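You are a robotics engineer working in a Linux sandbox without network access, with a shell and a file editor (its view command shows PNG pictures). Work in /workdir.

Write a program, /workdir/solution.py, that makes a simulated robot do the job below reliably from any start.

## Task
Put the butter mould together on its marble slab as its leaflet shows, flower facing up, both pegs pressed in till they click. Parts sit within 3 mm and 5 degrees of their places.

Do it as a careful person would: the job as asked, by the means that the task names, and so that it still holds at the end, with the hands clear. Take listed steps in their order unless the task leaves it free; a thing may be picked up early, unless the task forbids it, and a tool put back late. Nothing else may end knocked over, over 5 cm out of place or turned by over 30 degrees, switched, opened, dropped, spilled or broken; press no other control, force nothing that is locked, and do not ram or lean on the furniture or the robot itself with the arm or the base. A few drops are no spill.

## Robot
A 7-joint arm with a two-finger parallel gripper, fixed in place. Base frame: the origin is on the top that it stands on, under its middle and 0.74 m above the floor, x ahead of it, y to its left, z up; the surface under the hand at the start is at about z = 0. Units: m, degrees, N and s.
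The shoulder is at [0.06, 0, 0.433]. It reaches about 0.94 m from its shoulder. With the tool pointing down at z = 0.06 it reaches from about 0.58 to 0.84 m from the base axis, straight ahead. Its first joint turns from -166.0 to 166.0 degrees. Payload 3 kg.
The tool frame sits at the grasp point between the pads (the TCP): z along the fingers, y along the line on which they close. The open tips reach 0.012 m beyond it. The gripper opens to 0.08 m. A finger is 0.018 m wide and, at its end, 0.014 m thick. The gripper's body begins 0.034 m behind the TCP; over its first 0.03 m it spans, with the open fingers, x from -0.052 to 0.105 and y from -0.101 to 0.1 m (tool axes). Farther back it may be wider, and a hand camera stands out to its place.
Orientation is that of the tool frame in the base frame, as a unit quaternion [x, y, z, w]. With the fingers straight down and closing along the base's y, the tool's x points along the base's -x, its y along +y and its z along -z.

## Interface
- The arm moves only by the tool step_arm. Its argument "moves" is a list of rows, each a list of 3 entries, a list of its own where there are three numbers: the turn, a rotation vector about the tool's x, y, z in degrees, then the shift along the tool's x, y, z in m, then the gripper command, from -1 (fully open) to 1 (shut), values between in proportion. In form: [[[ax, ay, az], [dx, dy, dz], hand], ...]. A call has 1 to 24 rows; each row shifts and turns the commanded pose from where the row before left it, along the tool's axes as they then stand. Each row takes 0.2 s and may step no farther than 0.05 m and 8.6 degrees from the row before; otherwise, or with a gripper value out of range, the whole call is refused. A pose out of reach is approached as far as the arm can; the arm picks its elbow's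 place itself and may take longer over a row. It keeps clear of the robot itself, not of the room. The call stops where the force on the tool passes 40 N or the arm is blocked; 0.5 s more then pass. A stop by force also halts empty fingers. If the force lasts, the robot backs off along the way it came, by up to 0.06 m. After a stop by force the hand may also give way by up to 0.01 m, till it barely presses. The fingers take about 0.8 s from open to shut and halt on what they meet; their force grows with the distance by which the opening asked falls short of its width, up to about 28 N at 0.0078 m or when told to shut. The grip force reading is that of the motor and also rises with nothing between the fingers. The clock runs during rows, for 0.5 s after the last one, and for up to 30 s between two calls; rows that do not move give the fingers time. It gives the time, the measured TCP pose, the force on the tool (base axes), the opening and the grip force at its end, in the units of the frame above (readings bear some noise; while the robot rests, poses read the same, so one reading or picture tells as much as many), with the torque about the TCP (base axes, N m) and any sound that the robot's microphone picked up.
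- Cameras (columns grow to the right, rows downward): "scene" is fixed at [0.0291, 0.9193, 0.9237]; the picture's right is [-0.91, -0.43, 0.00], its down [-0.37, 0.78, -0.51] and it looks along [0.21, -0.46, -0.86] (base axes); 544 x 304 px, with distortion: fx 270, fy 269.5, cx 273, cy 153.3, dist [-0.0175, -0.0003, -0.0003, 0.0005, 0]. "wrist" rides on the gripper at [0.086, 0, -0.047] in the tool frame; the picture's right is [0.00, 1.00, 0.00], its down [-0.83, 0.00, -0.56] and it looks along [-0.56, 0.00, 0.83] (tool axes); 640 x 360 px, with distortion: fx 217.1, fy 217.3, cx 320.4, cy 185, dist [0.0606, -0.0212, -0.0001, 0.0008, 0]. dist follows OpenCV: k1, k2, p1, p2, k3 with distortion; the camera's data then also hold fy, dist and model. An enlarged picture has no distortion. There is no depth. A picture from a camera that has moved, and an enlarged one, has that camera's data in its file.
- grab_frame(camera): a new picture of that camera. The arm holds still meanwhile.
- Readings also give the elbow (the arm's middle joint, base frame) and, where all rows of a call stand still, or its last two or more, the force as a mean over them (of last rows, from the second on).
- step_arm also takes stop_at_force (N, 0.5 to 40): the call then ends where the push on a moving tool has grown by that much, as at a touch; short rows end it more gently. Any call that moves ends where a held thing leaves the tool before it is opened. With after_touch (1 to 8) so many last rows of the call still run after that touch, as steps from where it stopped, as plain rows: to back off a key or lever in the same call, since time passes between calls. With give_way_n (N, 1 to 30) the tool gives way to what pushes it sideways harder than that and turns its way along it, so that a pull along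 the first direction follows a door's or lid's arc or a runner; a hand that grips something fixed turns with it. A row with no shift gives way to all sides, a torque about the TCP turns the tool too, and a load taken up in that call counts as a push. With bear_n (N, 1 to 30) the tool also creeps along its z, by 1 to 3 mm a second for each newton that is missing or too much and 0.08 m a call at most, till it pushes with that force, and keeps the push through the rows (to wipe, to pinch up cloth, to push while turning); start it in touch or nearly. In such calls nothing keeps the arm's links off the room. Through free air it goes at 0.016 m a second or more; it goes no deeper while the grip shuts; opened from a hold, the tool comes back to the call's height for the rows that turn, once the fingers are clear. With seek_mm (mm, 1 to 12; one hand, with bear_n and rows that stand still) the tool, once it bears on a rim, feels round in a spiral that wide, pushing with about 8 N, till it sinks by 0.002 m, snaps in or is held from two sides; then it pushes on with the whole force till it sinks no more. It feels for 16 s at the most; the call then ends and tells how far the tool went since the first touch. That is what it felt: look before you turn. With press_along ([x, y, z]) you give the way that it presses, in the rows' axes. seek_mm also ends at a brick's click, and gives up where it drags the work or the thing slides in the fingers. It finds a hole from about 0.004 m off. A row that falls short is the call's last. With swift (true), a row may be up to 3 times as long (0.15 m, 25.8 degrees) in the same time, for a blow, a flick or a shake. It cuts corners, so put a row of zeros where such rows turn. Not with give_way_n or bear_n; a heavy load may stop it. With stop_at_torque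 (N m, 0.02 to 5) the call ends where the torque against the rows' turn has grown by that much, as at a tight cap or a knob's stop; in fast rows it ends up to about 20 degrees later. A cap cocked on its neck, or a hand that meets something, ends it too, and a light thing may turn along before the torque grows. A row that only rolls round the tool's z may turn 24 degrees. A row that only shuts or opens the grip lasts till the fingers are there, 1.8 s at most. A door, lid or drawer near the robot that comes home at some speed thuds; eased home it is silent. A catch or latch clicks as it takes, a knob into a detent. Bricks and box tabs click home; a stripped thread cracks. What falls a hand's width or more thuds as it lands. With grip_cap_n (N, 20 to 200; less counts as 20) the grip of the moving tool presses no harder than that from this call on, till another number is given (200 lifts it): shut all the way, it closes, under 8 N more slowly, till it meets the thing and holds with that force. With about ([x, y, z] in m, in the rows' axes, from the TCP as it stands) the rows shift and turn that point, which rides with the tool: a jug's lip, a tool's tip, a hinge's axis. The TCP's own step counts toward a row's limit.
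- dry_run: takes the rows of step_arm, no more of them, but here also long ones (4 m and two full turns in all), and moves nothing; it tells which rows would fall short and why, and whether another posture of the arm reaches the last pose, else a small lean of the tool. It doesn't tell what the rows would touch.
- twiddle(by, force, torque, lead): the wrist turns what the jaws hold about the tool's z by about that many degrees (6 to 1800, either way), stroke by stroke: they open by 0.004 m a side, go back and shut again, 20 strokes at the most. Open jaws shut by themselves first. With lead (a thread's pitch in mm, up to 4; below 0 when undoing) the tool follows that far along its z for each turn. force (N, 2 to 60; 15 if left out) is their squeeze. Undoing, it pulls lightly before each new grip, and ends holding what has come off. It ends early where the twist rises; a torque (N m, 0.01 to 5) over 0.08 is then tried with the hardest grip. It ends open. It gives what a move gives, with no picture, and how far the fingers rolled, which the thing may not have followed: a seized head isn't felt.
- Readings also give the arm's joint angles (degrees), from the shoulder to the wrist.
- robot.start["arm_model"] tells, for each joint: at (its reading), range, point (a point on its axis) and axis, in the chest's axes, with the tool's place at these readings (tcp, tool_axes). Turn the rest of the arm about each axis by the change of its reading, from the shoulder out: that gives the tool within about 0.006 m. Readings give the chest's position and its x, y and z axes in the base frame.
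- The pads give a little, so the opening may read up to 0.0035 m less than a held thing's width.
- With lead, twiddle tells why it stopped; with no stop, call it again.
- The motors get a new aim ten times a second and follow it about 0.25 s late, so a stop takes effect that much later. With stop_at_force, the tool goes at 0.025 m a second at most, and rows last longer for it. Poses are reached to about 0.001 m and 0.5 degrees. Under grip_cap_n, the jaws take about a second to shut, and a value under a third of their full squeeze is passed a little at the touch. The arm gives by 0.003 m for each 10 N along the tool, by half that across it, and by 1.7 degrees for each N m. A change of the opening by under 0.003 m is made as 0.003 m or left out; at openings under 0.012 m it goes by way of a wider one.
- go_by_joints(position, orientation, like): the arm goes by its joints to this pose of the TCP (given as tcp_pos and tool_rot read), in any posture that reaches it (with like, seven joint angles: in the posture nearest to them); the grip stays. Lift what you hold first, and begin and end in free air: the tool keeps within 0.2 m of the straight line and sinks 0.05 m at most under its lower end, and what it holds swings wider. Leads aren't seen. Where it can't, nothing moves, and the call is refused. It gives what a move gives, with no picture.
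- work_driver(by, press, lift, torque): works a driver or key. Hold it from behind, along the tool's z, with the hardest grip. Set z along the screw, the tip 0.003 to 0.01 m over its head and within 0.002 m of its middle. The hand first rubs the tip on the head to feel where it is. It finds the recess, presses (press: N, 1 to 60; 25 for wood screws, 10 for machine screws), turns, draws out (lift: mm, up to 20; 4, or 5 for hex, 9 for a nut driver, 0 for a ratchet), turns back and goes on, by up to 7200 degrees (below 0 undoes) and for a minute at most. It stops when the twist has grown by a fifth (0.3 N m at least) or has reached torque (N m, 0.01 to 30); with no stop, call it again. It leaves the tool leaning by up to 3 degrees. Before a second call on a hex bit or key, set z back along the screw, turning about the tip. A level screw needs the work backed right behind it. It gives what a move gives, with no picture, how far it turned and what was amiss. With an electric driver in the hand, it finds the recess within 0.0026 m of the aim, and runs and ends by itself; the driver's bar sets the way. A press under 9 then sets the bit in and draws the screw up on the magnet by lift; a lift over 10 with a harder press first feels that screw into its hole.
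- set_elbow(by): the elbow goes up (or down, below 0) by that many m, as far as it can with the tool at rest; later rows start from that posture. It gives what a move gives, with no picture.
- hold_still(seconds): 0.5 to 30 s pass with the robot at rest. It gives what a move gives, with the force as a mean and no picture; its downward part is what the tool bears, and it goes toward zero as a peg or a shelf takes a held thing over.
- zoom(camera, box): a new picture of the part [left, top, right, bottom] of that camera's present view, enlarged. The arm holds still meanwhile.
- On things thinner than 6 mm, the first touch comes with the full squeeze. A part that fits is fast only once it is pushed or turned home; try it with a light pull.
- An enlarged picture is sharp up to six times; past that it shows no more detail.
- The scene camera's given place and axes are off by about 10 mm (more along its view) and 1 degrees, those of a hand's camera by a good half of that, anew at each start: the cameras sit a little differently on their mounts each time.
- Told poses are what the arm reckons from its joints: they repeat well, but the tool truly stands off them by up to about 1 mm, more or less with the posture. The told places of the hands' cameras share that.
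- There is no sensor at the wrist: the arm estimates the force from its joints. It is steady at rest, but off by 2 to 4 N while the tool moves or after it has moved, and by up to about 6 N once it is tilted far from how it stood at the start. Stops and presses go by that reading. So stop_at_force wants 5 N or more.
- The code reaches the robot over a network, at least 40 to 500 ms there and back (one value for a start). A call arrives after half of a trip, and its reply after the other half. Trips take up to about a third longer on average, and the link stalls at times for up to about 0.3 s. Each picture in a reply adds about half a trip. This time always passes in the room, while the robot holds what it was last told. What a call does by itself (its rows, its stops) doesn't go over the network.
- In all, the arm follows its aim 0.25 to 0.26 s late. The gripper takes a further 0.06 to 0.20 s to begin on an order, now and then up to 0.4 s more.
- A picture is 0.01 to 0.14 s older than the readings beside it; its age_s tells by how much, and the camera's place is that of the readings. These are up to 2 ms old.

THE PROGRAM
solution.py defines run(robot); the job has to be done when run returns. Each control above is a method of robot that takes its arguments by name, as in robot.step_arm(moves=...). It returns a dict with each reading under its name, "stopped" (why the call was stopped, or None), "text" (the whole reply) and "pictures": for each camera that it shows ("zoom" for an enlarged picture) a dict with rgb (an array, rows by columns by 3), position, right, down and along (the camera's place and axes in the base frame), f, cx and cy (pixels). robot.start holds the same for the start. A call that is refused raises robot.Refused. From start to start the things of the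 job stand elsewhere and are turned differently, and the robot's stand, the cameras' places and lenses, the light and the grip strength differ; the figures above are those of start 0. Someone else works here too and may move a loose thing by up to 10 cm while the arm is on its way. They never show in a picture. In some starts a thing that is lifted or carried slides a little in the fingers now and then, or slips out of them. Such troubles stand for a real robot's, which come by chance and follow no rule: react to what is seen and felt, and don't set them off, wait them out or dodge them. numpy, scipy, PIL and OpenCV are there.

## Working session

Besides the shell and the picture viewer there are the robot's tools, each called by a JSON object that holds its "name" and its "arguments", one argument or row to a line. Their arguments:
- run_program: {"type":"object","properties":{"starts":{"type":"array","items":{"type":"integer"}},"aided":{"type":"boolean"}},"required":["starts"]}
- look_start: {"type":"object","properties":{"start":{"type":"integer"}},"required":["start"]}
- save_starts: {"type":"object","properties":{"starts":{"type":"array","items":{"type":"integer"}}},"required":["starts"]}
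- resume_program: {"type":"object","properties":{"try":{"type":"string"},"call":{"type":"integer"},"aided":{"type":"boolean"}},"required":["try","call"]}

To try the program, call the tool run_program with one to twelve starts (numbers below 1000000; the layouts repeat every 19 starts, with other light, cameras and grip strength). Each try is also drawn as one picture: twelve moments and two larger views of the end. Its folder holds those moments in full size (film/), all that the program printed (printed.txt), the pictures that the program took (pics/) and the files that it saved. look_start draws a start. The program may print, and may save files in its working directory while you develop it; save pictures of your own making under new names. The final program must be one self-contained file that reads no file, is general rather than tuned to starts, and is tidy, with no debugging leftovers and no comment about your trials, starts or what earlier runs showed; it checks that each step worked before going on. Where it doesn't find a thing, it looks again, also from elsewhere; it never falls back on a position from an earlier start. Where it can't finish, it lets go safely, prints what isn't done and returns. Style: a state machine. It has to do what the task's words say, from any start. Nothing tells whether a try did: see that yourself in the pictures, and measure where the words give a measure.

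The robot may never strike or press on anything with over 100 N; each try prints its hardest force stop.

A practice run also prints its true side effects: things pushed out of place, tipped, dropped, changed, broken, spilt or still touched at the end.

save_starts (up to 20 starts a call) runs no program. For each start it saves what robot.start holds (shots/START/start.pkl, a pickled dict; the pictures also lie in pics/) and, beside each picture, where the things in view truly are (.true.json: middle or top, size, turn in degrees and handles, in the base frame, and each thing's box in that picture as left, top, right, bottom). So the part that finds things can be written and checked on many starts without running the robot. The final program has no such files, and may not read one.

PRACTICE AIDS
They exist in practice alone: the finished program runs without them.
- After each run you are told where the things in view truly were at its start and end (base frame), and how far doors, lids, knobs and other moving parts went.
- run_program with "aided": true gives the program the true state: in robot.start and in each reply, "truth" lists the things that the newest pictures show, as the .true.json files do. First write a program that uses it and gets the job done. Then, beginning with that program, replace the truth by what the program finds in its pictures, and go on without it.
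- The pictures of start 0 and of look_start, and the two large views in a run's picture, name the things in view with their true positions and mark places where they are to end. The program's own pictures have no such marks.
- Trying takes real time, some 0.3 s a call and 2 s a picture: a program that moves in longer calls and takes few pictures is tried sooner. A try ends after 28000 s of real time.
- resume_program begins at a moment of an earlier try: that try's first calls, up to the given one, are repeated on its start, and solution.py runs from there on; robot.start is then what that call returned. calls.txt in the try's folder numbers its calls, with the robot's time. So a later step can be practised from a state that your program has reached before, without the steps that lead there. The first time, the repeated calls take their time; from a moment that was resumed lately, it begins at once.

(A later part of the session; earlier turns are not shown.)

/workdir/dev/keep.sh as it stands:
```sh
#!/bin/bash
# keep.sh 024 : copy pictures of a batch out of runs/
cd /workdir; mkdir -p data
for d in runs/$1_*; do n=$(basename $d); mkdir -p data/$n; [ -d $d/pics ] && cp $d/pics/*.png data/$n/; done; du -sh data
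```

{"name": "run_program", "arguments": {
  "starts": [15,26,20,39,41,43,45,47,50,51,53,56],
  "aided": true
}}

```text
start 15: the program ran to its end; ended at 603 s after 294 calls; force stops 0; side effects: none; picture: runs/026_start15/film.png
truly, at the start (base frame, m): grooved marble slab middle [0.293, -0.131, 0.012], turned 133.0 degrees; long mould board middle [0.502, 0.085, 0.047], turned -145.0 degrees; short mould board middle [0.512, 0.166, 0.043], turned -145.0 degrees; walnut yoke middle [0.078, -0.318, 0.022], turned -135.0 degrees; long mould board middle [0.536, 0.036, 0.047], turned 35.0 degrees; short mould board middle [0.422, 0.103, 0.043], turned -145.0 degrees; walnut yoke middle [0.042, -0.354, 0.022], turned -135.0 degrees; carved flower print middle [0.132, -0.235, 0.015], turned -135.0 degrees; butter plunger middle [0.24, -0.278, 0.054], turned 163.0 degrees; boxwood peg middle [0.141, -0.382, 0.06], turned 135.0 degrees; boxwood peg middle [0.106, -0.417, 0.06], turned 135.0 degrees; mould parts board middle [0.131, -0.308, 0.017], turned -135.0 degrees; butter mould leaflet middle [0.474, -0.29, 0.133], turned -135.0 degrees; teal swim shorts middle [0.159, -0.612, 0.031], its own corners (two of the hem, then the upper outer ends) [[0.151, -0.559, 0.001], [0.092, -0.659, 0.001], [0.153, -0.665, 0.004], [0.191, -0.655, 0.001]], the middle of its top edge [0.22, -0.706, 0.02], 24% lying open
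truly, at the end (base frame, m): grooved marble slab middle [0.293, -0.131, 0.012], turned 133.0 degrees; long mould board middle [0.317, -0.108, 0.055], turned 133.0 degrees; short mould board middle [0.333, -0.175, 0.059], turned -137.0 degrees; walnut yoke middle [0.236, -0.072, 0.086], turned 133.0 degrees; long mould board middle [0.267, -0.154, 0.055], turned -47.0 degrees; short mould board middle [0.251, -0.087, 0.059], turned -137.0 degrees; walnut yoke middle [0.349, -0.191, 0.086], turned -47.0 degrees; butter plunger middle [0.293, -0.132, 0.08], turned 133.0 degrees; boxwood peg middle [0.237, -0.071, 0.069], turned 147.0 degrees; boxwood peg middle [0.349, -0.191, 0.069], turned 148.0 degrees; butter mould leaflet middle [0.474, -0.29, 0.133], turned -135.0 degrees; mould parts board middle [0.131, -0.307, 0.017], turned -135.0 degrees; mould board rack middle [0.502, 0.085, 0.009], turned -145.0 degrees
calls 294 sim 602.6 real 2269 cpu 209 setbacks 0

start 26: the program ran to its end; ended at 622 s after 289 calls; force stops 0; side effects: none; picture: runs/026_start26/film.png
truly, at the start (base frame, m): grooved marble slab middle [0.329, 0.185, 0.012], turned 90.0 degrees; long mould board middle [0.3, 0.461, 0.047], turned -93.0 degrees; short mould board middle [0.243, 0.519, 0.043], turned -93.0 degrees; walnut yoke middle [0.28, -0.12, 0.022], turned -90.0 degrees; long mould board middle [0.36, 0.458, 0.047], turned 87.0 degrees; short mould board middle [0.237, 0.41, 0.043], turned -93.0 degrees; walnut yoke middle [0.28, -0.17, 0.022], turned -90.0 degrees; carved flower print middle [0.26, -0.023, 0.015], turned -90.0 degrees; butter plunger middle [0.399, -0.033, 0.054], turned 92.0 degrees; boxwood peg middle [0.37, -0.12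, 0.06], turned -180.0 degrees; boxwood peg middle [0.37, -0.17, 0.06], turned -180.0 degrees; butter mould leaflet middle [0.54, 0.18, 0.133], turned -90.0 degrees; mould parts board middle [0.31, -0.075, 0.017], turned -90.0 degrees; teal swim shorts middle [0.545, -0.27, 0.031], its own corners (two of the hem, then the upper outer ends) [[0.502, -0.239, 0.001], [0.532, -0.351, 0.001], [0.578, -0.312, 0.004], [0.599, -0.278, 0.001]], the middle of its top edge [0.655, -0.294, 0.02], 24% lying open
truly, at the end (base frame, m): grooved marble slab middle [0.329, 0.185, 0.012], turned 90.0 degrees; long mould board middle [0.295, 0.184, 0.055], turned -90.0 degrees; short mould board middle [0.329, 0.244, 0.059], turned -180.0 degrees; walnut yoke middle [0.33, 0.103, 0.086], turned -90.0 degrees; long mould board middle [0.363, 0.184, 0.055], turned 90.0 degrees; short mould board middle [0.329, 0.124, 0.059], turned 0.0 degrees; walnut yoke middle [0.329, 0.267, 0.086], turned -90.0 degrees; butter plunger middle [0.329, 0.185, 0.08], turned 90.0 degrees; boxwood peg middle [0.33, 0.103, 0.069], turned -176.0 degrees; boxwood peg middle [0.329, 0.267, 0.069], turned -150.0 degrees; butter mould leaflet middle [0.54, 0.18, 0.133], turned -90.0 degrees; mould board rack middle [0.3, 0.461, 0.009], turned -93.0 degrees; mould parts board middle [0.31, -0.075, 0.017], turned -90.0 degrees
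calls 289 sim 622.3 real 2446 cpu 188 setbacks 0

start 20: the program ran to its end; ended at 789 s after 343 calls; force stops 0; side effects: none; picture: runs/026_start20/film.png
truly, at the start (base frame, m): grooved marble slab middle [0.253, 0.133, 0.012], turned -87.0 degrees; long mould board middle [0.242, 0.396, 0.047], turned -92.0 degrees; short mould board middle [0.184, 0.453, 0.043], turned -92.0 degrees; walnut yoke middle [0.219, -0.163, 0.022], turned -90.0 degrees; long mould board middle [0.302, 0.395, 0.047], turned 88.0 degrees; short mould board middle [0.181, 0.343, 0.043], turned -92.0 degrees; walnut yoke middle [0.219, -0.213, 0.022], turned -90.0 degrees; carved flower print middle [0.199, -0.066, 0.015], turned -90.0 degrees; butter plunger middle [0.294, -0.066, 0.054], turned -90.0 degrees; boxwood peg middle [0.309, -0.163, 0.06], turned -180.0 degrees; boxwood peg middle [0.309, -0.213, 0.06], turned -180.0 degrees; butter mould leaflet middle [0.486, 0.121, 0.133], turned -89.0 degrees; teal swim shorts middle [0.495, -0.321, 0.031], its own corners (two of the hem, then the upper outer ends) [[0.452, -0.289, 0.001], [0.481, -0.401, 0.001], [0.528, -0.363, 0.004], [0.549, -0.328, 0.001]], the middle of its top edge [0.605, -0.344, 0.02], 24% lying open; mould parts board middle [0.249, -0.118, 0.017], turned -90.0 degrees
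truly, at the end (base frame, m): grooved marble slab middle [0.253, 0.133, 0.012], turned -87.0 degrees; long mould board middle [0.219, 0.131, 0.055], turned -86.0 degrees; short mould board middle [0.25, 0.193, 0.059], turned -176.0 degrees; walnut yoke middle [0.258, 0.051, 0.086], turned 94.0 degrees; long mould board middle [0.287, 0.136, 0.055], turned 94.0 degrees; short mould board middle [0.257, 0.074, 0.059], turned -176.0 degrees; walnut yoke middle [0.248, 0.215, 0.086], turned -86.0 degrees; carved flower print middle [0.253, 0.133, 0.027], turned -87.0 degrees; butter plunger middle [0.254, 0.134, 0.08], turned -86.0 degrees; boxwood peg middle [0.258, 0.051, 0.069], turned -176.0 degrees; boxwood peg middle [0.248, 0.215, 0.069], turned -89.0 degrees; butter mould leaflet middle [0.486, 0.121, 0.133], turned -89.0 degrees; mould parts board middle [0.249, -0.118, 0.017], turned -90.0 degrees; mould board rack middle [0.242, 0.396, 0.009], turned -92.0 degrees
calls 343 sim 788.4 real 2994 cpu 290 setbacks 2

start 39: the program ran to its end; ended at 1055 s after 461 calls; force stops 7, the hardest at 53 N; side effects: none; picture: runs/026_start39/film.png
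truly, at the start (base frame, m): grooved marble slab middle [0.253, 0.133, 0.012], turned -87.0 degrees; long mould board middle [0.242, 0.397, 0.047], turned -92.0 degrees; short mould board middle [0.184, 0.453, 0.043], turned -92.0 degrees; walnut yoke middle [0.219, -0.163, 0.022], turned -90.0 degrees; long mould board middle [0.302, 0.395, 0.047], turned 88.0 degrees; short mould board middle [0.181, 0.343, 0.043], turned -92.0 degrees; walnut yoke middle [0.219, -0.213, 0.022], turned -90.0 degrees; carved flower print middle [0.199, -0.066, 0.015], turned -90.0 degrees; butter plunger middle [0.294, -0.066, 0.054], turned -90.0 degrees; boxwood peg middle [0.309, -0.163, 0.06], turned -180.0 degrees; boxwood peg middle [0.309, -0.213, 0.06], turned -180.0 degrees; butter mould leaflet middle [0.486, 0.121, 0.133], turned -89.0 degrees; mould board rack middle [0.242, 0.397, 0.009], turned -92.0 degrees; yellow t-shirt middle [0.498, 0.589, 0.032], its own corners (two of the hem, then the upper outer ends) [[0.419, 0.585, 0.001], [0.491, 0.593, 0.001], [0.547, 0.491, 0.001], [0.443, 0.666, 0.001]], the middle of its top edge [0.582, 0.567, 0.005], 20% lying open
truly, at the end (base frame, m): grooved marble slab middle [0.253, 0.133, 0.012], turned -87.0 degrees; long mould board middle [0.219, 0.131, 0.055], turned -86.0 degrees; short mould board middle [0.249, 0.193, 0.059], turned -176.0 degrees; walnut yoke middle [0.257, 0.052, 0.086], turned -86.0 degrees; long mould board middle [0.287, 0.136, 0.055], turned 94.0 degrees; short mould board middle [0.257, 0.074, 0.059], turned -176.0 degrees; walnut yoke middle [0.248, 0.215, 0.086], turned -86.0 degrees; carved flower print middle [0.254, 0.133, 0.027], turned 93.0 degrees; butter plunger middle [-0.019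, 0.47, 0.046], turned 10.0 degrees; boxwood peg middle [0.248, 0.215, 0.069], turned -87.0 degrees; boxwood peg middle [0.309, -0.213, 0.06], turned -180.0 degrees
bring: the part slipped out of the fingers
bring: the part slipped out of the fingers
approach: the yoke is not where it was
search: there is no place to look from
search: there is no place to look from
approach: the peg is not where it was
approach: the peg is not where it was
search: there is no place to look from
search: there is no place to look from
search: the arm was stopped on its way
search: the arm was stopped on its way
search: the arm was stopped on its way
search: the arm was stopped on its way
search: the arm was stopped on its way
search: the arm was stopped on its way
search: the arm was stopped on its way
search: there is no place to look from
not done: a peg is not in its place
not done: a plunger is not in its place
calls 461 sim 1054.1 real 3626 cpu 390 setbacks 32

start 41: the program ran to its end; ended at 913 s after 430 calls; force stops 3, the hardest at 40 N; side effects: none; picture: runs/026_start41/film.png
truly, at the start (base frame, m): grooved marble slab middle [0.325, -0.078, 0.012], turned -128.0 degrees; long mould board middle [0.54, 0.101, 0.047], turned -134.0 degrees; short mould board middle [0.536, 0.183, 0.043], turned -134.0 degrees; walnut yoke middle [0.113, -0.283, 0.022], turned -135.0 degrees; long mould board middle [0.583, 0.059, 0.047], turned 46.0 degrees; short mould board middle [0.459, 0.104, 0.043], turned -134.0 degrees; walnut yoke middle [0.078, -0.318, 0.022], turned -135.0 degrees; carved flower print middle [0.168, -0.2, 0.015], turned -135.0 degrees; butter plunger middle [0.235, -0.267, 0.054], turned -135.0 degrees; boxwood peg middle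 [0.177, -0.346, 0.06], turned 135.0 degrees; boxwood peg middle [0.141, -0.382, 0.06], turned 135.0 degrees; butter mould leaflet middle [0.49, -0.269, 0.133], turned -138.0 degrees; mould board rack middle [0.54, 0.101, 0.009], turned -134.0 degrees; mould parts board middle [0.166, -0.272, 0.017], turned -135.0 degrees
truly, at the end (base frame, m): grooved marble slab middle [0.326, -0.078, 0.012], turned -128.0 degrees; long mould board middle [0.299, -0.057, 0.055], turned -128.0 degrees; short mould board middle [0.362, -0.031, 0.059], turned 142.0 degrees; walnut yoke middle [0.275, -0.143, 0.086], turned -128.0 degrees; long mould board middle [0.353, -0.099, 0.055], turned 52.0 degrees; short mould board middle [0.288, -0.125, 0.059], turned 142.0 degrees; walnut yoke middle [0.376, -0.014, 0.086], turned -128.0 degrees; butter plunger middle [0.325, -0.077, 0.08], turned -128.0 degrees; boxwood peg middle [0.275, -0.143, 0.069], turned -174.0 degrees; boxwood peg middle [0.376, -0.014, 0.069], turned 160.0 degrees; butter mould leaflet middle [0.49, -0.269, 0.133], turned -138.0 degrees; mould board rack middle [0.54, 0.101, 0.009], turned -134.0 degrees; mould parts board middle [0.166, -0.272, 0.017], turned -135.0 degrees
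insert: the long board does not go into its place
calls 430 sim 913.3 real 3659 cpu 264 setbacks 2

start 43: the program ran to its end; ended at 630 s after 306 calls; force stops 0; side effects: none; picture: runs/026_start43/film.png
truly, at the start (base frame, m): grooved marble slab middle [0.292, 0.175, 0.012], turned -87.0 degrees; long mould board middle [0.298, 0.442, 0.047], turned -90.0 degrees; short mould board middle [0.238, 0.497, 0.043], turned -90.0 degrees; walnut yoke middle [0.28, -0.12, 0.022], turned -90.0 degrees; long mould board middle [0.358, 0.442, 0.047], turned 90.0 degrees; short mould board middle [0.238, 0.387, 0.043], turned -90.0 degrees; walnut yoke middle [0.28, -0.17, 0.022], turned -90.0 degrees; carved flower print middle [0.26, -0.023, 0.015], turned -90.0 degrees; butter plunger middle [0.355, -0.023, 0.054], turned -90.0 degrees; boxwood peg middle [0.37, -0.12, 0.06], turned 180.0 degrees; boxwood peg middle [0.37, -0.17, 0.06], turned 180.0 degrees; butter mould leaflet middle [0.544, 0.162, 0.133], turned -91.0 degrees; mould board rack middle [0.298, 0.442, 0.009], turned -90.0 degrees; yellow t-shirt middle [0.548, 0.639, 0.032], its own corners (two of the hem, then the upper outer ends) [[0.469, 0.634, 0.001], [0.541, 0.643, 0.001], [0.598, 0.541, 0.001], [0.494, 0.716, 0.001]], the middle of its top edge [0.632, 0.617, 0.005], 20% lying open
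truly, at the end (base frame, m): grooved marble slab middle [0.292, 0.175, 0.012], turned -87.0 degrees; long mould board middle [0.257, 0.173, 0.055], turned -87.0 degrees; short mould board middle [0.288, 0.234, 0.059], turned -177.0 degrees; walnut yoke middle [0.295, 0.093, 0.086], turned -87.0 degrees; long mould board middle [0.325, 0.176, 0.055], turned 93.0 degrees; short mould board middle [0.294, 0.114, 0.059], turned -178.0 degrees; walnut yoke middle [0.288, 0.256, 0.086], turned -87.0 degrees; butter plunger middle [0.291, 0.175, 0.08], turned -88.0 degrees; boxwood peg middle [0.295, 0.093, 0.069], turned 174.0 degrees; boxwood peg middle [0.288, 0.257, 0.069], turned -148.0 degrees; butter mould leaflet middle [0.544, 0.162, 0.133], turned -91.0 degrees; mould board rack middle [0.298, 0.442, 0.009], turned -90.0 degrees; mould parts board middle [0.31, -0.075, 0.017], turned -90.0 degrees
calls 306 sim 629.7 real 2382 cpu 201 setbacks 0

start 45: the program ran to its end; ended at 575 s after 304 calls; force stops 0; side effects: none; picture: runs/026_start45/film.png
truly, at the start (base frame, m): grooved marble slab middle [0.329, 0.185, 0.012], turned 90.0 degrees; long mould board middle [0.3, 0.461, 0.047], turned -93.0 degrees; short mould board middle [0.243, 0.519, 0.043], turned -93.0 degrees; walnut yoke middle [0.28, -0.12, 0.022], turned -90.0 degrees; long mould board middle [0.36, 0.458, 0.047], turned 87.0 degrees; short mould board middle [0.237, 0.409, 0.043], turned -93.0 degrees; walnut yoke middle [0.28, -0.17, 0.022], turned -90.0 degrees; carved flower print middle [0.26, -0.023, 0.015], turned -90.0 degrees; butter plunger middle [0.399, -0.033, 0.054], turned 92.0 degrees; boxwood peg middle [0.37, -0.12, 0.06], turned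 180.0 degrees; boxwood peg middle [0.37, -0.17, 0.06], turned 180.0 degrees; teal swim shorts middle [0.545, -0.271, 0.031], its own corners (two of the hem, then the upper outer ends) [[0.502, -0.239, 0.001], [0.531, -0.351, 0.001], [0.578, -0.313, 0.004], [0.599, -0.278, 0.001]], the middle of its top edge [0.655, -0.294, 0.02], 24% lying open; mould parts board middle [0.31, -0.075, 0.017], turned -90.0 degrees; butter mould leaflet middle [0.54, 0.18, 0.133], turned -90.0 degrees
truly, at the end (base frame, m): grooved marble slab middle [0.329, 0.185, 0.012], turned 90.0 degrees; long mould board middle [0.295, 0.184, 0.055], turned -90.0 degrees; short mould board middle [0.329, 0.244, 0.059], turned -180.0 degrees; walnut yoke middle [0.33, 0.103, 0.086], turned -90.0 degrees; long mould board middle [0.363, 0.184, 0.055], turned 90.0 degrees; short mould board middle [0.33, 0.124, 0.059], turned 0.0 degrees; walnut yoke middle [0.329, 0.267, 0.086], turned -90.0 degrees; butter plunger middle [0.329, 0.184, 0.08], turned 90.0 degrees; boxwood peg middle [0.33, 0.103, 0.069], turned 175.0 degrees; boxwood peg middle [0.329, 0.267, 0.069], turned -149.0 degrees; butter mould leaflet middle [0.54, 0.18, 0.133], turned -90.0 degrees; mould board rack middle [0.3, 0.461, 0.009], turned -93.0 degrees; mould parts board middle [0.31, -0.075, 0.017], turned -90.0 degrees
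bring: the part slipped out of the fingers
calls 304 sim 574.7 real 2216 cpu 192 setbacks 1

start 47: the program ran to its end; ended at 716 s after 290 calls; force stops 0; side effects: none; picture: runs/026_start47/film.png
truly, at the start (base frame, m): grooved marble slab middle [0.303, -0.123, 0.012], turned 38.0 degrees; long mould board middle [0.495, 0.082, 0.047], turned -130.0 degrees; short mould board middle [0.485, 0.162, 0.043], turned -130.0 degrees; walnut yoke middle [0.078, -0.318, 0.022], turned -135.0 degrees; long mould board middle [0.541, 0.043, 0.047], turned 50.0 degrees; short mould board middle [0.414, 0.078, 0.043], turned -130.0 degrees; walnut yoke middle [0.042, -0.354, 0.022], turned -135.0 degrees; carved flower print middle [0.132, -0.235, 0.015], turned -135.0 degrees; butter plunger middle [0.232, -0.322, 0.054], turned 45.0 degrees; boxwood peg middle [0.141, -0.382, 0.06], turned 135.0 degrees; boxwood peg middle [0.106, -0.417, 0.06], turned 135.0 degrees; teal swim shorts middle [0.159, -0.612, 0.031], its own corners (two of the hem, then the upper outer ends) [[0.151, -0.559, 0.001], [0.092, -0.659, 0.001], [0.153, -0.665, 0.004], [0.191, -0.655, 0.001]], the middle of its top edge [0.22, -0.706, 0.02], 24% lying open; mould parts board middle [0.131, -0.308, 0.017], turned -135.0 degrees; butter mould leaflet middle [0.474, -0.29, 0.133], turned -135.0 degrees
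truly, at the end (base frame, m): grooved marble slab middle [0.303, -0.123, 0.012], turned 38.0 degrees; long mould board middle [0.281, -0.096, 0.055], turned -142.0 degrees; short mould board middle [0.255, -0.16, 0.059], turned 128.0 degrees; walnut yoke middle [0.238, -0.173, 0.086], turned -142.0 degrees; long mould board middle [0.323, -0.15, 0.055], turned 37.0 degrees; short mould board middle [0.35, -0.086, 0.059], turned 128.0 degrees; walnut yoke middle [0.368, -0.073, 0.086], turned -142.0 degrees; butter plunger middle [0.303, -0.124, 0.08], turned 37.0 degrees; boxwood peg middle [0.368, -0.073, 0.069], turned 112.0 degrees; boxwood peg middle [0.238, -0.173, 0.069], turned -158.0 degrees; butter mould leaflet middle [0.474, -0.29, 0.133], turned -135.0 degrees; mould parts board middle [0.131, -0.308, 0.017], turned -135.0 degrees; mould board rack middle [0.496, 0.082, 0.009], turned -130.0 degrees
calls 290 sim 716.3 real 2686 cpu 204 setbacks 0

start 50: the program ran to its end; ended at 606 s after 287 calls; force stops 0; side effects: none; picture: runs/026_start50/film.png
truly, at the start (base frame, m): grooved marble slab middle [0.311, 0.179, 0.012], turned -85.0 degrees; long mould board middle [0.312, 0.437, 0.047], turned -89.0 degrees; short mould board middle [0.251, 0.491, 0.043], turned -89.0 degrees; walnut yoke middle [0.28, -0.12, 0.022], turned -90.0 degrees; long mould board middle [0.372, 0.437, 0.047], turned 91.0 degrees; short mould board middle [0.253, 0.381, 0.043], turned -89.0 degrees; walnut yoke middle [0.28, -0.17, 0.022], turned -90.0 degrees; carved flower print middle [0.26, -0.023, 0.015], turned -90.0 degrees; butter plunger middle [0.399, -0.028, 0.054], turned -85.0 degrees; boxwood peg middle [0.37, -0.12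, 0.06], turned 180.0 degrees; boxwood peg middle [0.37, -0.17, 0.06], turned 180.0 degrees; butter mould leaflet middle [0.537, 0.275, 0.133], turned -89.0 degrees; mould parts board middle [0.31, -0.075, 0.017], turned -90.0 degrees; teal swim shorts middle [0.545, -0.271, 0.031], its own corners (two of the hem, then the upper outer ends) [[0.502, -0.239, 0.001], [0.531, -0.351, 0.001], [0.578, -0.313, 0.004], [0.599, -0.278, 0.001]], the middle of its top edge [0.655, -0.294, 0.02], 24% lying open
truly, at the end (base frame, m): grooved marble slab middle [0.311, 0.179, 0.012], turned -86.0 degrees; long mould board middle [0.278, 0.176, 0.055], turned -85.0 degrees; short mould board middle [0.307, 0.239, 0.059], turned -175.0 degrees; walnut yoke middle [0.318, 0.098, 0.086], turned -86.0 degrees; long mould board middle [0.346, 0.182, 0.055], turned 95.0 degrees; short mould board middle [0.317, 0.119, 0.059], turned -176.0 degrees; walnut yoke middle [0.305, 0.261, 0.086], turned -86.0 degrees; butter plunger middle [0.313, 0.18, 0.08], turned -85.0 degrees; boxwood peg middle [0.318, 0.098, 0.069], turned -166.0 degrees; boxwood peg middle [0.305, 0.261, 0.069], turned -148.0 degrees; butter mould leaflet middle [0.537, 0.275, 0.133], turned -89.0 degrees; mould board rack middle [0.312, 0.436, 0.009], turned -89.0 degrees; mould parts board middle [0.31, -0.075, 0.017], turned -90.0 degrees
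calls 287 sim 606.1 real 2273 cpu 191 setbacks 0

start 51: the program ran to its end; ended at 657 s after 325 calls; force stops 0; side effects: none; picture: runs/026_start51/film.png
truly, at the start (base frame, m): grooved marble slab middle [0.314, -0.124, 0.012], turned -137.0 degrees; long mould board middle [0.491, 0.053, 0.047], turned -135.0 degrees; short mould board middle [0.488, 0.134, 0.043], turned -135.0 degrees; walnut yoke middle [0.078, -0.318, 0.022], turned -135.0 degrees; long mould board middle [0.534, 0.011, 0.047], turned 45.0 degrees; short mould board middle [0.41, 0.057, 0.043], turned -135.0 degrees; walnut yoke middle [0.031, -0.381, 0.018], turned -22.0 degrees; carved flower print middle [0.132, -0.235, 0.015], turned -135.0 degrees; butter plunger middle [0.199, -0.303, 0.054], turned -135.0 degrees; boxwood peg middle [0.141, -0.382, 0.06], turned 135.0 degrees; boxwood peg middle [0.106, -0.417, 0.06], turned 135.0 degrees; butter mould leaflet middle [0.42, -0.34, 0.133], turned -137.0 degrees; mould board rack middle [0.491, 0.053, 0.009], turned -135.0 degrees; yellow t-shirt middle [0.804, 0.029, 0.032], its own corners (two of the hem, then the upper outer ends) [[0.745, 0.082, 0.001], [0.802, 0.037, 0.001], [0.77, -0.075, 0.001], [0.82, 0.122, 0.001]], the middle of its top edge [0.848, -0.046, 0.005], 20% lying open
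truly, at the end (base frame, m): grooved marble slab middle [0.314, -0.124, 0.012], turned -137.0 degrees; long mould board middle [0.29, -0.099, 0.055], turned -137.0 degrees; short mould board middle [0.357, -0.083, 0.059], turned -47.0 degrees; walnut yoke middle [0.255, -0.18, 0.086], turned -137.0 degrees; long mould board middle [0.337, -0.149, 0.055], turned 43.0 degrees; short mould board middle [0.27, -0.165, 0.059], turned 133.0 degrees; walnut yoke middle [0.373, -0.068, 0.086], turned 43.0 degrees; butter plunger middle [0.314, -0.124, 0.08], turned -136.0 degrees; boxwood peg middle [0.254, -0.18, 0.069], turned -153.0 degrees; boxwood peg middle [0.374, -0.067, 0.069], turned 180.0 degrees; butter mould leaflet middle [0.42, -0.34, 0.133], turned -137.0 degrees; mould board rack middle [0.491, 0.053, 0.009], turned -135.0 degrees; mould parts board middle [0.131, -0.307, 0.017], turned -135.0 degrees
bring: the part slipped out of the fingers
calls 325 sim 656.6 real 2507 cpu 228 setbacks 1

start 53: the program ran to its end; ended at 729 s after 313 calls; force stops 0; side effects: none; picture: runs/026_start53/film.png
truly, at the start (base frame, m): grooved marble slab middle [0.293, -0.131, 0.012], turned 133.0 degrees; long mould board middle [0.502, 0.085, 0.047], turned -145.0 degrees; short mould board middle [0.512, 0.166, 0.043], turned -145.0 degrees; walnut yoke middle [0.078, -0.318, 0.022], turned -135.0 degrees; long mould board middle [0.536, 0.036, 0.047], turned 35.0 degrees; short mould board middle [0.422, 0.103, 0.043], turned -145.0 degrees; walnut yoke middle [0.042, -0.354, 0.022], turned -135.0 degrees; carved flower print middle [0.132, -0.235, 0.015], turned -135.0 degrees; butter plunger middle [0.24, -0.278, 0.054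], turned 163.0 degrees; boxwood peg middle [0.141, -0.382, 0.06], turned 135.0 degrees; boxwood peg middle [0.106, -0.417, 0.06], turned 135.0 degrees; butter mould leaflet middle [0.474, -0.29, 0.133], turned -135.0 degrees; mould board rack middle [0.502, 0.085, 0.009], turned -145.0 degrees; mould parts board middle [0.131, -0.308, 0.017], turned -135.0 degrees
truly, at the end (base frame, m): grooved marble slab middle [0.293, -0.131, 0.012], turned 133.0 degrees; long mould board middle [0.268, -0.155, 0.055], turned -47.0 degrees; short mould board middle [0.334, -0.175, 0.059], turned -137.0 degrees; walnut yoke middle [0.237, -0.071, 0.086], turned 133.0 degrees; long mould board middle [0.318, -0.108, 0.055], turned 133.0 degrees; short mould board middle [0.252, -0.087, 0.059], turned -137.0 degrees; walnut yoke middle [0.349, -0.191, 0.086], turned -47.0 degrees; butter plunger middle [0.293, -0.131, 0.08], turned 133.0 degrees; boxwood peg middle [0.237, -0.071, 0.069], turned 144.0 degrees; boxwood peg middle [0.349, -0.191, 0.069], turned 151.0 degrees; butter mould leaflet middle [0.474, -0.29, 0.133], turned -135.0 degrees; mould parts board middle [0.131, -0.308, 0.017], turned -135.0 degrees; mould board rack middle [0.501, 0.085, 0.009], turned -145.0 degrees
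approach: the long board is not where it was
approach: the long board is not where it was
calls 313 sim 728.5 real 2644 cpu 230 setbacks 2

start 56: the program ran to its end; ended at 825 s after 367 calls; force stops 1, the hardest at 47 N; side effects: none; picture: runs/026_start56/film.png
truly, at the start (base frame, m): grooved marble slab middle [0.279, -0.048, 0.012], turned 124.0 degrees; long mould board middle [0.45, 0.102, 0.047], turned -128.0 degrees; short mould board middle [0.437, 0.182, 0.043], turned -128.0 degrees; walnut yoke middle [0.045, -0.269, 0.022], turned -138.0 degrees; long mould board middle [0.498, 0.065, 0.047], turned 52.0 degrees; short mould board middle [0.369, 0.095, 0.043], turned -128.0 degrees; walnut yoke middle [0.001, -0.31, 0.022], turned 45.0 degrees; carved flower print middle [0.105, -0.19, 0.015], turned -138.0 degrees; butter plunger middle [0.185, -0.27, 0.054], turned -127.0 degrees; boxwood peg middle [0.105, -0.337, 0.06], turned 132.0 degrees; boxwood peg middle [0.068, -0.37, 0.06], turned 132.0 degrees; butter mould leaflet middle [0.417, -0.278, 0.133], turned -136.0 degrees; mould board rack middle [0.45, 0.102, 0.009], turned -128.0 degrees; yellow t-shirt middle [0.769, 0.064, 0.032], its own corners (two of the hem, then the upper outer ends) [[0.71, 0.117, 0.001], [0.767, 0.072, 0.001], [0.734, -0.04, 0.001], [0.784, 0.158, 0.001]], the middle of its top edge [0.812, -0.011, 0.005], 20% lying open
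truly, at the end (base frame, m): grooved marble slab middle [0.279, -0.048, 0.012], turned 124.0 degrees; long mould board middle [0.308, -0.029, 0.055], turned 124.0 degrees; short mould board middle [0.246, 0.002, 0.059], turned -146.0 degrees; walnut yoke middle [0.326, -0.116, 0.086], turned -56.0 degrees; long mould board middle [0.252, -0.067, 0.055], turned -56.0 degrees; short mould board middle [0.314, -0.098, 0.059], turned -146.0 degrees; walnut yoke middle [0.233, 0.02, 0.086], turned -56.0 degrees; butter plunger middle [0.28, -0.047, 0.08], turned -56.0 degrees; boxwood peg middle [0.326, -0.116, 0.069], turned 168.0 degrees; boxwood peg middle [0.233, 0.019, 0.069], turned 142.0 degrees; butter mould leaflet middle [0.417, -0.278, 0.133], turned -136.0 degrees; mould board rack middle [0.451, 0.102, 0.009], turned -128.0 degrees; mould parts board middle [0.099, -0.262, 0.017], turned -138.0 degrees
bring: the part slipped out of the fingers
search: the arm was stopped on its way
bring: the part slipped out of the fingers
calls 367 sim 823.8 real 3103 cpu 260 setbacks 3
```

```bash
cd /workdir && dev/keep.sh 026 && grep -n -E "!! [^cp]|plan|stopped=[^N].*(blocked|passed|40)" runs/026_start39/log.txt | cut -c1-190 | head -70; grep -n "^[A-Z]" runs/026_start39/log.txt | tail -50 | awk '{printf "%s %s | ", $1,$2}'
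```

```text
1.3G	data
33:   plan plunger cost 1.8 hold [ 0.  0. 80.] tilt 20 w 26 drop 0.0 rest -20.0 470.0 0.0 yaw -170.3 tilt 0.0 q [-31.  21.  15. 165.  44.  12.   0.] [ 93.  35.   4. 128.  29.  31.  30.]
45:   plan flower print cost 7.4 hold [ 0.5 -1.6 30.4] tilt 45 w 0 drop 0.0 rest 257.7 -65.3 8.3 yaw 90.1 tilt 1.4 q [ -3.  37.  -5. 159. -49.  31.  14.] [  0.  36.  -5. 152. -37.  36.   4.]
64:   plan flower print cost 7.0 hold [46.   0.  17.5] tilt 10 w 54 drop 2 seat q [ -33.   39.   13.  154. -120.   21.   38.] [ 47.  34. -12. 157. 137.  22. -14.]
82:   plan long board cost 1.5 hold [ 0.  0. 66.] tilt 20 w 12 drop 0.0 seat q [ 64.  36.  -3. 127. -16.  35. -12.] [ 45.  23. -15. 161. -62.  13.   0.]
88:   #120 step_arm stopped=stopped in row 3: the held thing left the tool; the commanded pose is now the measured one heard=None f=[0.9, 1.7, 0.8] tcp=[302.7 394.3 119.3] w=0.0 q=[ 60.  29.
89:   !! bring: the part slipped out of the fingers
103:   plan long board cost 1.3 hold [ 0.  0. 66.] tilt 20 w 12 drop 0.0 seat q [ 61.  36.  -1. 127. -15.  36. -14.] [ 45.  23. -15. 161. -62.  13.   0.]
122:   plan long board cost 2.6 hold [15.  0. 66.] tilt 10 w 12 drop 0.0 seat q [ 68.  33.  -1. 136.  -8.  21. -14.] [  63.   31.    0.  152.  138.   -7. -168.]
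129:   !! bring: the part slipped out of the fingers
142:   plan long board cost 2.6 hold [15.  0. 66.] tilt 10 w 12 drop 0.0 seat q [ 68.  33.  -2. 135.  -8.  21. -14.] [  63.   31.    0.  152.  138.   -7. -168.]
164:   plan short board cost 1.5 hold [ 0.  0. 58.] tilt 20 w 10 drop 0.0 seat q [ 76.  38.   0. 124.  -7.  38.  -6.] [ 26.  23.  17. 162.  29.  12.  10.]
184:   plan short board cost 2.5 hold [ 0.  0. 64.] tilt 30 w 10 drop 0.0 seat q [ 75.  32.  -2. 137. -10.  40.  -6.] [ 14.  20.   4. 165.  15.  25.   0.]
207:   plan yoke cost 4.0 hold [-15.   0.  33.] tilt 20 w 18 drop 5.5 seat q [-56.  33.  -4. 154. -77.  16.  18.] [ 35.  15.  14. 164.  36.  18.  10.]
228:   plan yoke cost 7.2 hold [-30.   0.  31.] tilt 10 w 18 drop 5.5 seat q [ -24.   41.   -6.  148.  143.   -1. -172.] [ -25.   20.   23.  162. -149.   12.  -38.]
231:   !! approach: the yoke is not where it was
239:   !! search: there is no place to look from
242:   !! search: there is no place to look from
259:   plan peg cost 6.4 hold [-4.   6.9 89. ] tilt 7 w 18 drop 0.0 rest 327.5 -323.3 3.8 yaw -25.1 tilt 86.2 q [ -23.   22.   15.  165. -141.    1.  -54.] [-55.  44.  -5. 131. -21.   8.  74
261:   !! approach: the peg is not where it was
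271:   plan yoke cost 7.9 hold [-15.   0.  33.] tilt 10 w 18 drop 3.5 seat q [ 11.  41. -12. 154. 143.   7.  18.] [  19.   26.  -19.  157. -136.  -12.  -46.]
295:   plan peg cost 3.9 hold [ 0.   4.5 89. ] tilt 7 w 18 drop 9 seat q [ -38.   20.    5.  164.    6.    3. -160.] [  37.   16.   10.  161.   31.   22. -168.]
305:   plan peg cost 3.2 hold [ 0.2  3.8 90. ] tilt 20 w 18 drop 9 seat q [  27.   -9.   18.  165.   24.   42. -160.] [  45.   15.    4.  167.    8.    5. -172.]
317:   #384 step_arm stopped=stopped in row 23: the force on the tool changed by as much as was asked; the commanded pose now lies on the row's line, as far along as the tool got heard=snap 
320:   plan peg cost 9.8 hold [ 0.  0. 89.] tilt 9 w 18 drop 12 seat q [  12.   27.    3.  160. -153.   -2.  -12.] [ -16.   24.    7.  157. -144.   -8.   12.]
323:   !! approach: the peg is not where it was
326:   !! search: there is no place to look from
329:   !! search: there is no place to look from
337:   #431 go_by_joints stopped=the force on the tool passed its limit at 40 N (the readings are from after the stop); the commanded pose is now the measured one heard=None f=[-0.9, 0.8, 1.
339:   !! search: the arm was stopped on its way
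342:   #432 go_by_joints stopped=the force on the tool passed its limit at 40 N (the readings are from after the stop); the commanded pose is now the measured one heard=None f=[1.0, 2.2, 0.7
344:   !! search: the arm was stopped on its way
347:   #433 go_by_joints stopped=the force on the tool passed its limit at 40 N (the readings are from after the stop); the commanded pose is now the measured one heard=None f=[0.7, 1.0, 1.1
349:   !! search: the arm was stopped on its way
352:   #436 go_by_joints stopped=the force on the tool passed its limit at 40 N (the readings are from after the stop); the commanded pose is now the measured one heard=None f=[1.6, 1.1, -0.
354:   !! search: the arm was stopped on its way
357:   #437 go_by_joints stopped=the force on the tool passed its limit at 53 N (the readings are from after the stop); the commanded pose is now the measured one heard=None f=[3.1, 1.5, 1.4
359:   !! search: the arm was stopped on its way
362:   #438 go_by_joints stopped=the force on the tool passed its limit at 41 N (the readings are from after the stop); the commanded pose is now the measured one heard=None f=[1.2, 0.8, 0.0
364:   !! search: the arm was stopped on its way
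367:   #439 go_by_joints stopped=the force on the tool passed its limit at 40 N (the readings are from after the stop); the commanded pose is now the measured one heard=None f=[2.2, 1.1, 0.6
369:   !! search: the arm was stopped on its way
376:   !! search: there is no place to look from
378:   !! not done: a peg is not in its place
379:   !! not done: a plunger is not in its place
258:CHOOSE #304 | 260:APPROACH #304 | 262:CHOOSE #309 | 263:SEARCH #309 | 270:CHOOSE #318 | 272:APPROACH #318 | 274:GRIP #323 | 276:BRING #326 | 278:ALIGN #335 | 283:INSERT #343 | 285:RELEASE #344 | 286:VERIFY #346 | 294:CHOOSE #347 | 297:APPROACH #347 | 299:GRIP #352 | 301:BRING #356 | 302:ALIGN #360 | 304:CHOOSE #363 | 307:BRING #363 | 308:ALIGN #365 | 313:INSERT #376 | 315:RELEASE #378 | 316:PRESS #380 | 319:CHOOSE #385 | 322:APPROACH #385 | 324:CHOOSE #390 | 325:SEARCH #390 | 327:CHOOSE #390 | 328:SEARCH #390 | 330:CHOOSE #406 | 331:SEARCH #406 | 334:SEARCH #415 | 336:SEARCH #424 | 340:CHOOSE #431 | 341:SEARCH #431 | 345:CHOOSE #432 | 346:SEARCH #432 | 350:CHOOSE #433 | 351:SEARCH #433 | 355:CHOOSE #436 | 356:SEARCH #436 | 360:CHOOSE #437 | 361:SEARCH #437 | 365:CHOOSE #438 | 366:SEARCH #438 | 370:CHOOSE #439 | 371:SEARCH #439 | 374:CHOOSE #446 | 375:SEARCH #446 | 377:WIND_UP #461 | 
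```

View /workdir/runs/026_start39/film.png

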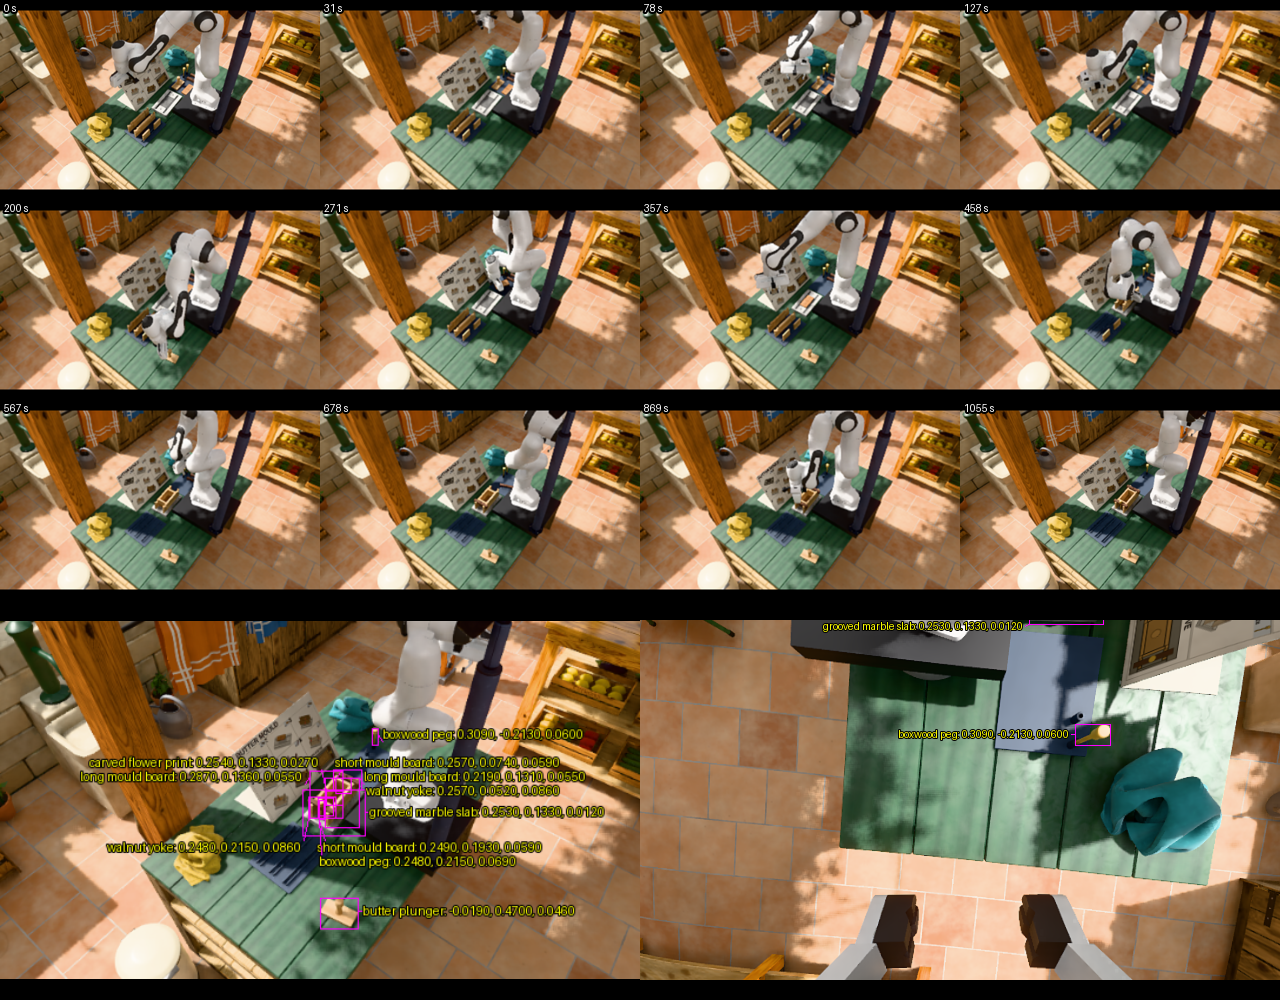

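```bash
cd /workdir && sed -n '1,32p;228,262p;319,376p' runs/026_start39/log.txt | cut -c1-330 | sed 's/the commanded pose is now the measured one//; s/(the readings are from after the stop)//'
```

```text
SURVEY #0 t=0 real=0
      slab 251.3 136.7 10.7 yaw 93.4 tilt 0.0 [err [-1.7  3.7 10.7] 0 truetilt 0]
   (survey took 9 s cpu)
CALIBRATE #14 t=18 real=69
      slab 252.0 134.1 0.1 yaw 93.3 tilt 0.1 [err [-1.   1.1  0.1] 0 truetilt 0]
      leaflet 484.2 121.7 1.6 yaw -89.2 tilt 0.1 [err [-2.1  0.7  0.6] -0 truetilt 0]
      tray 241.8 397.2 0.1 yaw 88.0 tilt 0.0 [err [-0.2  0.2 -4.9] 0 truetilt 0]
      tray 247.9 -117.4 -0.5 yaw 90.5 tilt 0.2 [err [ -1.1   0.6 -13.5] 0 truetilt 0]
   mount [-3.3 -0.3 12.4] [0.34, 0.07, 0.14] cast [0.05000000074505806, 0.0, -0.05000000074505806] unknown 62 leads [240 -80  34] [250 400  34] [-30 210  34] [480 590  34]
   (calibrate took 25 s cpu)
SEARCH #28 t=74 real=320
      flower print 197.7 -65.3 8.3 yaw 90.1 tilt 1.4 [err [-1.2  0.9  0.3] 0 truetilt 0]
      yoke 218.1 -162.6 6.6 yaw 0.2 tilt 0.4 [err [-1.   0.5 -1.4] 0 truetilt 0]
      yoke 218.0 -210.8 7.5 yaw 0.1 tilt 2.8 [err [-1.   1.5 -0.6] 0 truetilt 0]
      peg 307.7 -162.4 6.0 yaw -0.0 tilt 0.4 [err [-0.9  0.5 -1.5] 0 truetilt 0]
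      peg 308.3 -213.1 5.9 yaw 0.6 tilt 0.2 [err [-0.7  0.1 -1.6] 0 truetilt 0]
      plunger 292.7 -65.1 7.5 yaw 90.1 tilt 0.2 [err [-1.5  0.8 -0.5] 0 truetilt 0]
   (search took 28 s cpu)
SEARCH #36 t=87 real=468
      flower print 197.7 -65.3 8.3 yaw 90.1 tilt 1.4 [err [-1.2  0.9  0.3] 0 truetilt 0]
      long board 304.3 395.7 7.9 yaw -91.8 tilt 2.3 [err [ 0.7  0.7 -0.1] 0 truetilt 0]
      long board 241.4 397.7 7.7 yaw 88.2 tilt 0.1 [err [-0.6  0.6 -0.3] 0 truetilt 0]
      short board 179.9 344.7 7.2 yaw 88.1 tilt 0.5 [err [-1.4  1.6 -0.8] 0 truetilt 0]
      short board 182.6 454.9 8.0 yaw 88.1 tilt 0.7 [err [-1.1  1.7 -0. ] 0 truetilt 0]
      yoke 218.1 -162.6 6.6 yaw 0.2 tilt 0.4 [err [-1.   0.5 -1.4] 0 truetilt 0]
      yoke 218.0 -210.8 7.5 yaw 0.1 tilt 2.8 [err [-1.   1.5 -0.6] 0 truetilt 0]
      peg 307.7 -162.4 6.0 yaw -0.0 tilt 0.4 [err [-0.9  0.5 -1.5] 0 truetilt 0]
      peg 308.3 -213.1 5.9 yaw 0.6 tilt 0.2 [err [-0.7  0.1 -1.6] 0 truetilt 0]
      plunger 292.7 -65.1 7.5 yaw 90.1 tilt 0.2 [err [-1.5  0.8 -0.5] 0 truetilt 0]
   (search took 24 s cpu)
CHOOSE #44 t=130 real=631
MAKE_ROOM #44 t=130 real=635
   plan yoke cost 7.2 hold [-30.   0.  31.] tilt 10 w 18 drop 5.5 seat q [ -24.   41.   -6.  148.  143.   -1. -172.] [ -25.   20.   23.  162. -149.   12.  -38.]
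APPROACH #253 t=597 real=2245
   #257 posture off [ -37.1   27.9    5.7  151.9  141.9  -11.9 -174. ] [ -39.4   27.6   10.1  153.6  132.5  -12.4 -163. ]
   !! approach: the yoke is not where it was
CHOOSE #258 t=611 real=2282
SEARCH #258 t=611 real=2282
      yoke 224.0 -80.6 7.4 yaw 20.0 tilt 0.4 [err [-0.9  1.3 -0.6] -0 truetilt 0]
      peg 303.4 73.0 99.1 yaw -86.0 tilt 86.1 [err [-57.6 229.7  42.7] 0 truetilt 0]
      plunger -19.7 470.2 -1.5 yaw -170.4 tilt 0.1 [err [-0.6  0.2 -1.5] -0 truetilt 0]
   (search took 12 s cpu)
SEARCH #267 t=626 real=2340
   !! search: there is no place to look from
CHOOSE #282 t=660 real=2431
SEARCH #282 t=660 real=2431
   !! search: there is no place to look from
CHOOSE #282 t=660 real=2431
SEARCH #282 t=660 real=2431
      yoke 224.0 -80.6 7.4 yaw 20.0 tilt 0.4 [err [-0.9  1.3 -0.6] -0 truetilt 0]
      peg 303.4 73.0 99.1 yaw -86.0 tilt 86.1 [err [-57.6 229.7  42.7] 0 truetilt 0]
      plunger -19.7 470.2 -1.5 yaw -170.4 tilt 0.1 [err [-0.6  0.2 -1.5] -0 truetilt 0]
SEARCH #289 t=672 real=2467
      yoke 224.0 -80.6 7.4 yaw 20.0 tilt 0.4 [err [-0.9  1.3 -0.6] -0 truetilt 0]
      peg 303.4 73.0 99.1 yaw -86.0 tilt 86.1 [err [-57.6 229.7  42.7] 0 truetilt 0]
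      plunger -19.9 470.8 -0.4 yaw 9.5 tilt 0.1 [err [-0.9  0.7 -0.4] -1 truetilt 0]
   (search took 9 s cpu)
SEARCH #298 t=694 real=2535
      yoke 224.0 -80.6 7.4 yaw 20.0 tilt 0.4 [err [-0.9  1.3 -0.6] -0 truetilt 0]
      peg 303.4 73.0 99.1 yaw -86.0 tilt 86.1 [err [-57.6 229.7  42.7] 0 truetilt 0]
      plunger -19.9 470.8 -0.4 yaw 9.5 tilt 0.1 [err [-0.9  0.7 -0.4] -1 truetilt 0]
   (search took 9 s cpu)
CHOOSE #304 t=712 real=2589
   plan peg cost 6.4 hold [-4.   6.9 89. ] tilt 7 w 18 drop 0.0 rest 327.5 -323.3 3.8 yaw -25.1 tilt 86.2 q [ -23.   22.   15.  165. -141.    1.  -54.] [-55.  44.  -5. 131. -21.   8.  74.]
APPROACH #304 t=712 real=2591
   !! approach: the peg is not where it was
CHOOSE #309 t=732 real=2637
CHOOSE #385 t=893 real=3194
   plan peg cost 9.8 hold [ 0.  0. 89.] tilt 9 w 18 drop 12 seat q [  12.   27.    3.  160. -153.   -2.  -12.] [ -16.   24.    7.  157. -144.   -8.   12.]
   (choose took 15 s cpu)
APPROACH #385 t=893 real=3209
   !! approach: the peg is not where it was
CHOOSE #390 t=916 real=3269
SEARCH #390 t=916 real=3269
   !! search: there is no place to look from
CHOOSE #390 t=916 real=3269
SEARCH #390 t=916 real=3269
   !! search: there is no place to look from
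CHOOSE #406 t=941 real=3336
SEARCH #406 t=941 real=3336
      plunger -19.8 470.7 -0.4 yaw -170.5 tilt 0.1 [err [-0.7  0.7 -0.4] -1 truetilt 0]
   (search took 9 s cpu)
SEARCH #415 t=960 real=3391
      plunger -19.8 470.7 -0.4 yaw -170.5 tilt 0.1 [err [-0.7  0.7 -0.4] -1 truetilt 0]
SEARCH #424 t=982 real=3443
   #431 go_by_joints stopped=the force on the tool passed its limit at 40 N ;  heard=None f=[-0.9, 0.8, 1.7] tcp=[568.6 591.3 299.1] w=40.0 q=[  50.   47.    0.   68.   -3.   58. -142.]
   #431 posture off [  46.3   54.5    0.8   55.4   -0.7   70.2 -128. ] [  49.5   47.3    0.4   68.3   -2.8   58.2 -142.1]
   !! search: the arm was stopped on its way
CHOOSE #431 t=1001 real=3482
SEARCH #431 t=1001 real=3482
   #432 go_by_joints stopped=the force on the tool passed its limit at 40 N ;  heard=None f=[1.0, 2.2, 0.7] tcp=[575.1 600.2 298.9] w=40.0 q=[  50.   47.    0.   70.   -5.   53. -144.]
   #432 posture off [  49.2   53.1   -0.3   58.7   -6.3   54.3 -156. ] [  50.    47.3    0.1   69.5   -5.    53.3 -143.8]
   !! search: the arm was stopped on its way
CHOOSE #432 t=1002 real=3485
SEARCH #432 t=1002 real=3486
   #433 go_by_joints stopped=the force on the tool passed its limit at 40 N ;  heard=None f=[0.7, 1.0, 1.1] tcp=[577.8 606.1 299.8] w=40.0 q=[  50.   48.   -0.   69.   -6.   52. -144.]
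   #433 posture off [  50.9   57.1   -3.4   51.6   -3.4   57.5 -156. ] [  50.5   47.9   -0.2   68.9   -6.    51.9 -143.7]
   !! search: the arm was stopped on its way
CHOOSE #433 t=1004 real=3489
SEARCH #433 t=1004 real=3489
   #436 go_by_joints stopped=the force on the tool passed its limit at 40 N ;  heard=None f=[1.6, 1.1, -0.7] tcp=[582.8 559.4 301. ] w=40.0 q=[  48.   39.   -0.   86.  -10.   39. -113.]
   #436 posture off [ 40.6  43.8   1.8  74.1  -1.4  62.1 -66. ] [  48.1   38.7   -0.4   86.5   -9.5   38.8 -113.4]
   !! search: the arm was stopped on its way
CHOOSE #436 t=1010 real=3500
SEARCH #436 t=1010 real=3500
   #437 go_by_joints stopped=the force on the tool passed its limit at 53 N ;  heard=None f=[3.1, 1.5, 1.4] tcp=[589.9 560.7 297.9] w=40.0 q=[  51.   40.   -4.   85.  -13.   39. -106.]
   #437 posture off [  49.    48.5   -4.    65.2  -11.9   60.  -112. ] [  51.2   40.1   -4.    84.7  -13.2   39.4 -106.1]
   !! search: the arm was stopped on its way
CHOOSE #437 t=1011 real=3503
SEARCH #437 t=1011 real=3503
   #438 go_by_joints stopped=the force on the tool passed its limit at 41 N ;  heard=None f=[1.2, 0.8, 0.0] tcp=[589.6 562.8 296.7] w=40.0 q=[  51.   41.   -4.   83.  -13.   41. -106.]
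   #438 posture off [  45.6   50.1    1.    62.3  -15.6   60.7 -114. ] [  51.2   40.8   -3.7   83.3  -13.2   41.  -105.9]
   !! search: the arm was stopped on its way
CHOOSE #438 t=1013 real=3506
SEARCH #438 t=1013 real=3506
   #439 go_by_joints stopped=the force on the tool passed its limit at 40 N ;  heard=None f=[2.2, 1.1, 0.6] tcp=[589.8 564.3 297.2] w=40.0 q=[  51.   41.   -4.   83.  -14.   41. -107.]
   #439 posture off [  46.8   50.6   -0.8   62.2  -11.4   56.5 -132. ] [  51.3   40.9   -3.7   83.2  -14.    40.7 -106.6]
   !! search: the arm was stopped on its way
CHOOSE #439 t=1014 real=3509
SEARCH #439 t=1014 real=3509
      plunger -19.8 470.7 -0.4 yaw -170.5 tilt 0.1 [err [-0.7  0.7 -0.4] -1 truetilt 0]
   (search took 8 s cpu)
CHOOSE #446 t=1024 real=3539
SEARCH #446 t=1024 real=3539
   !! search: there is no place to look from
```

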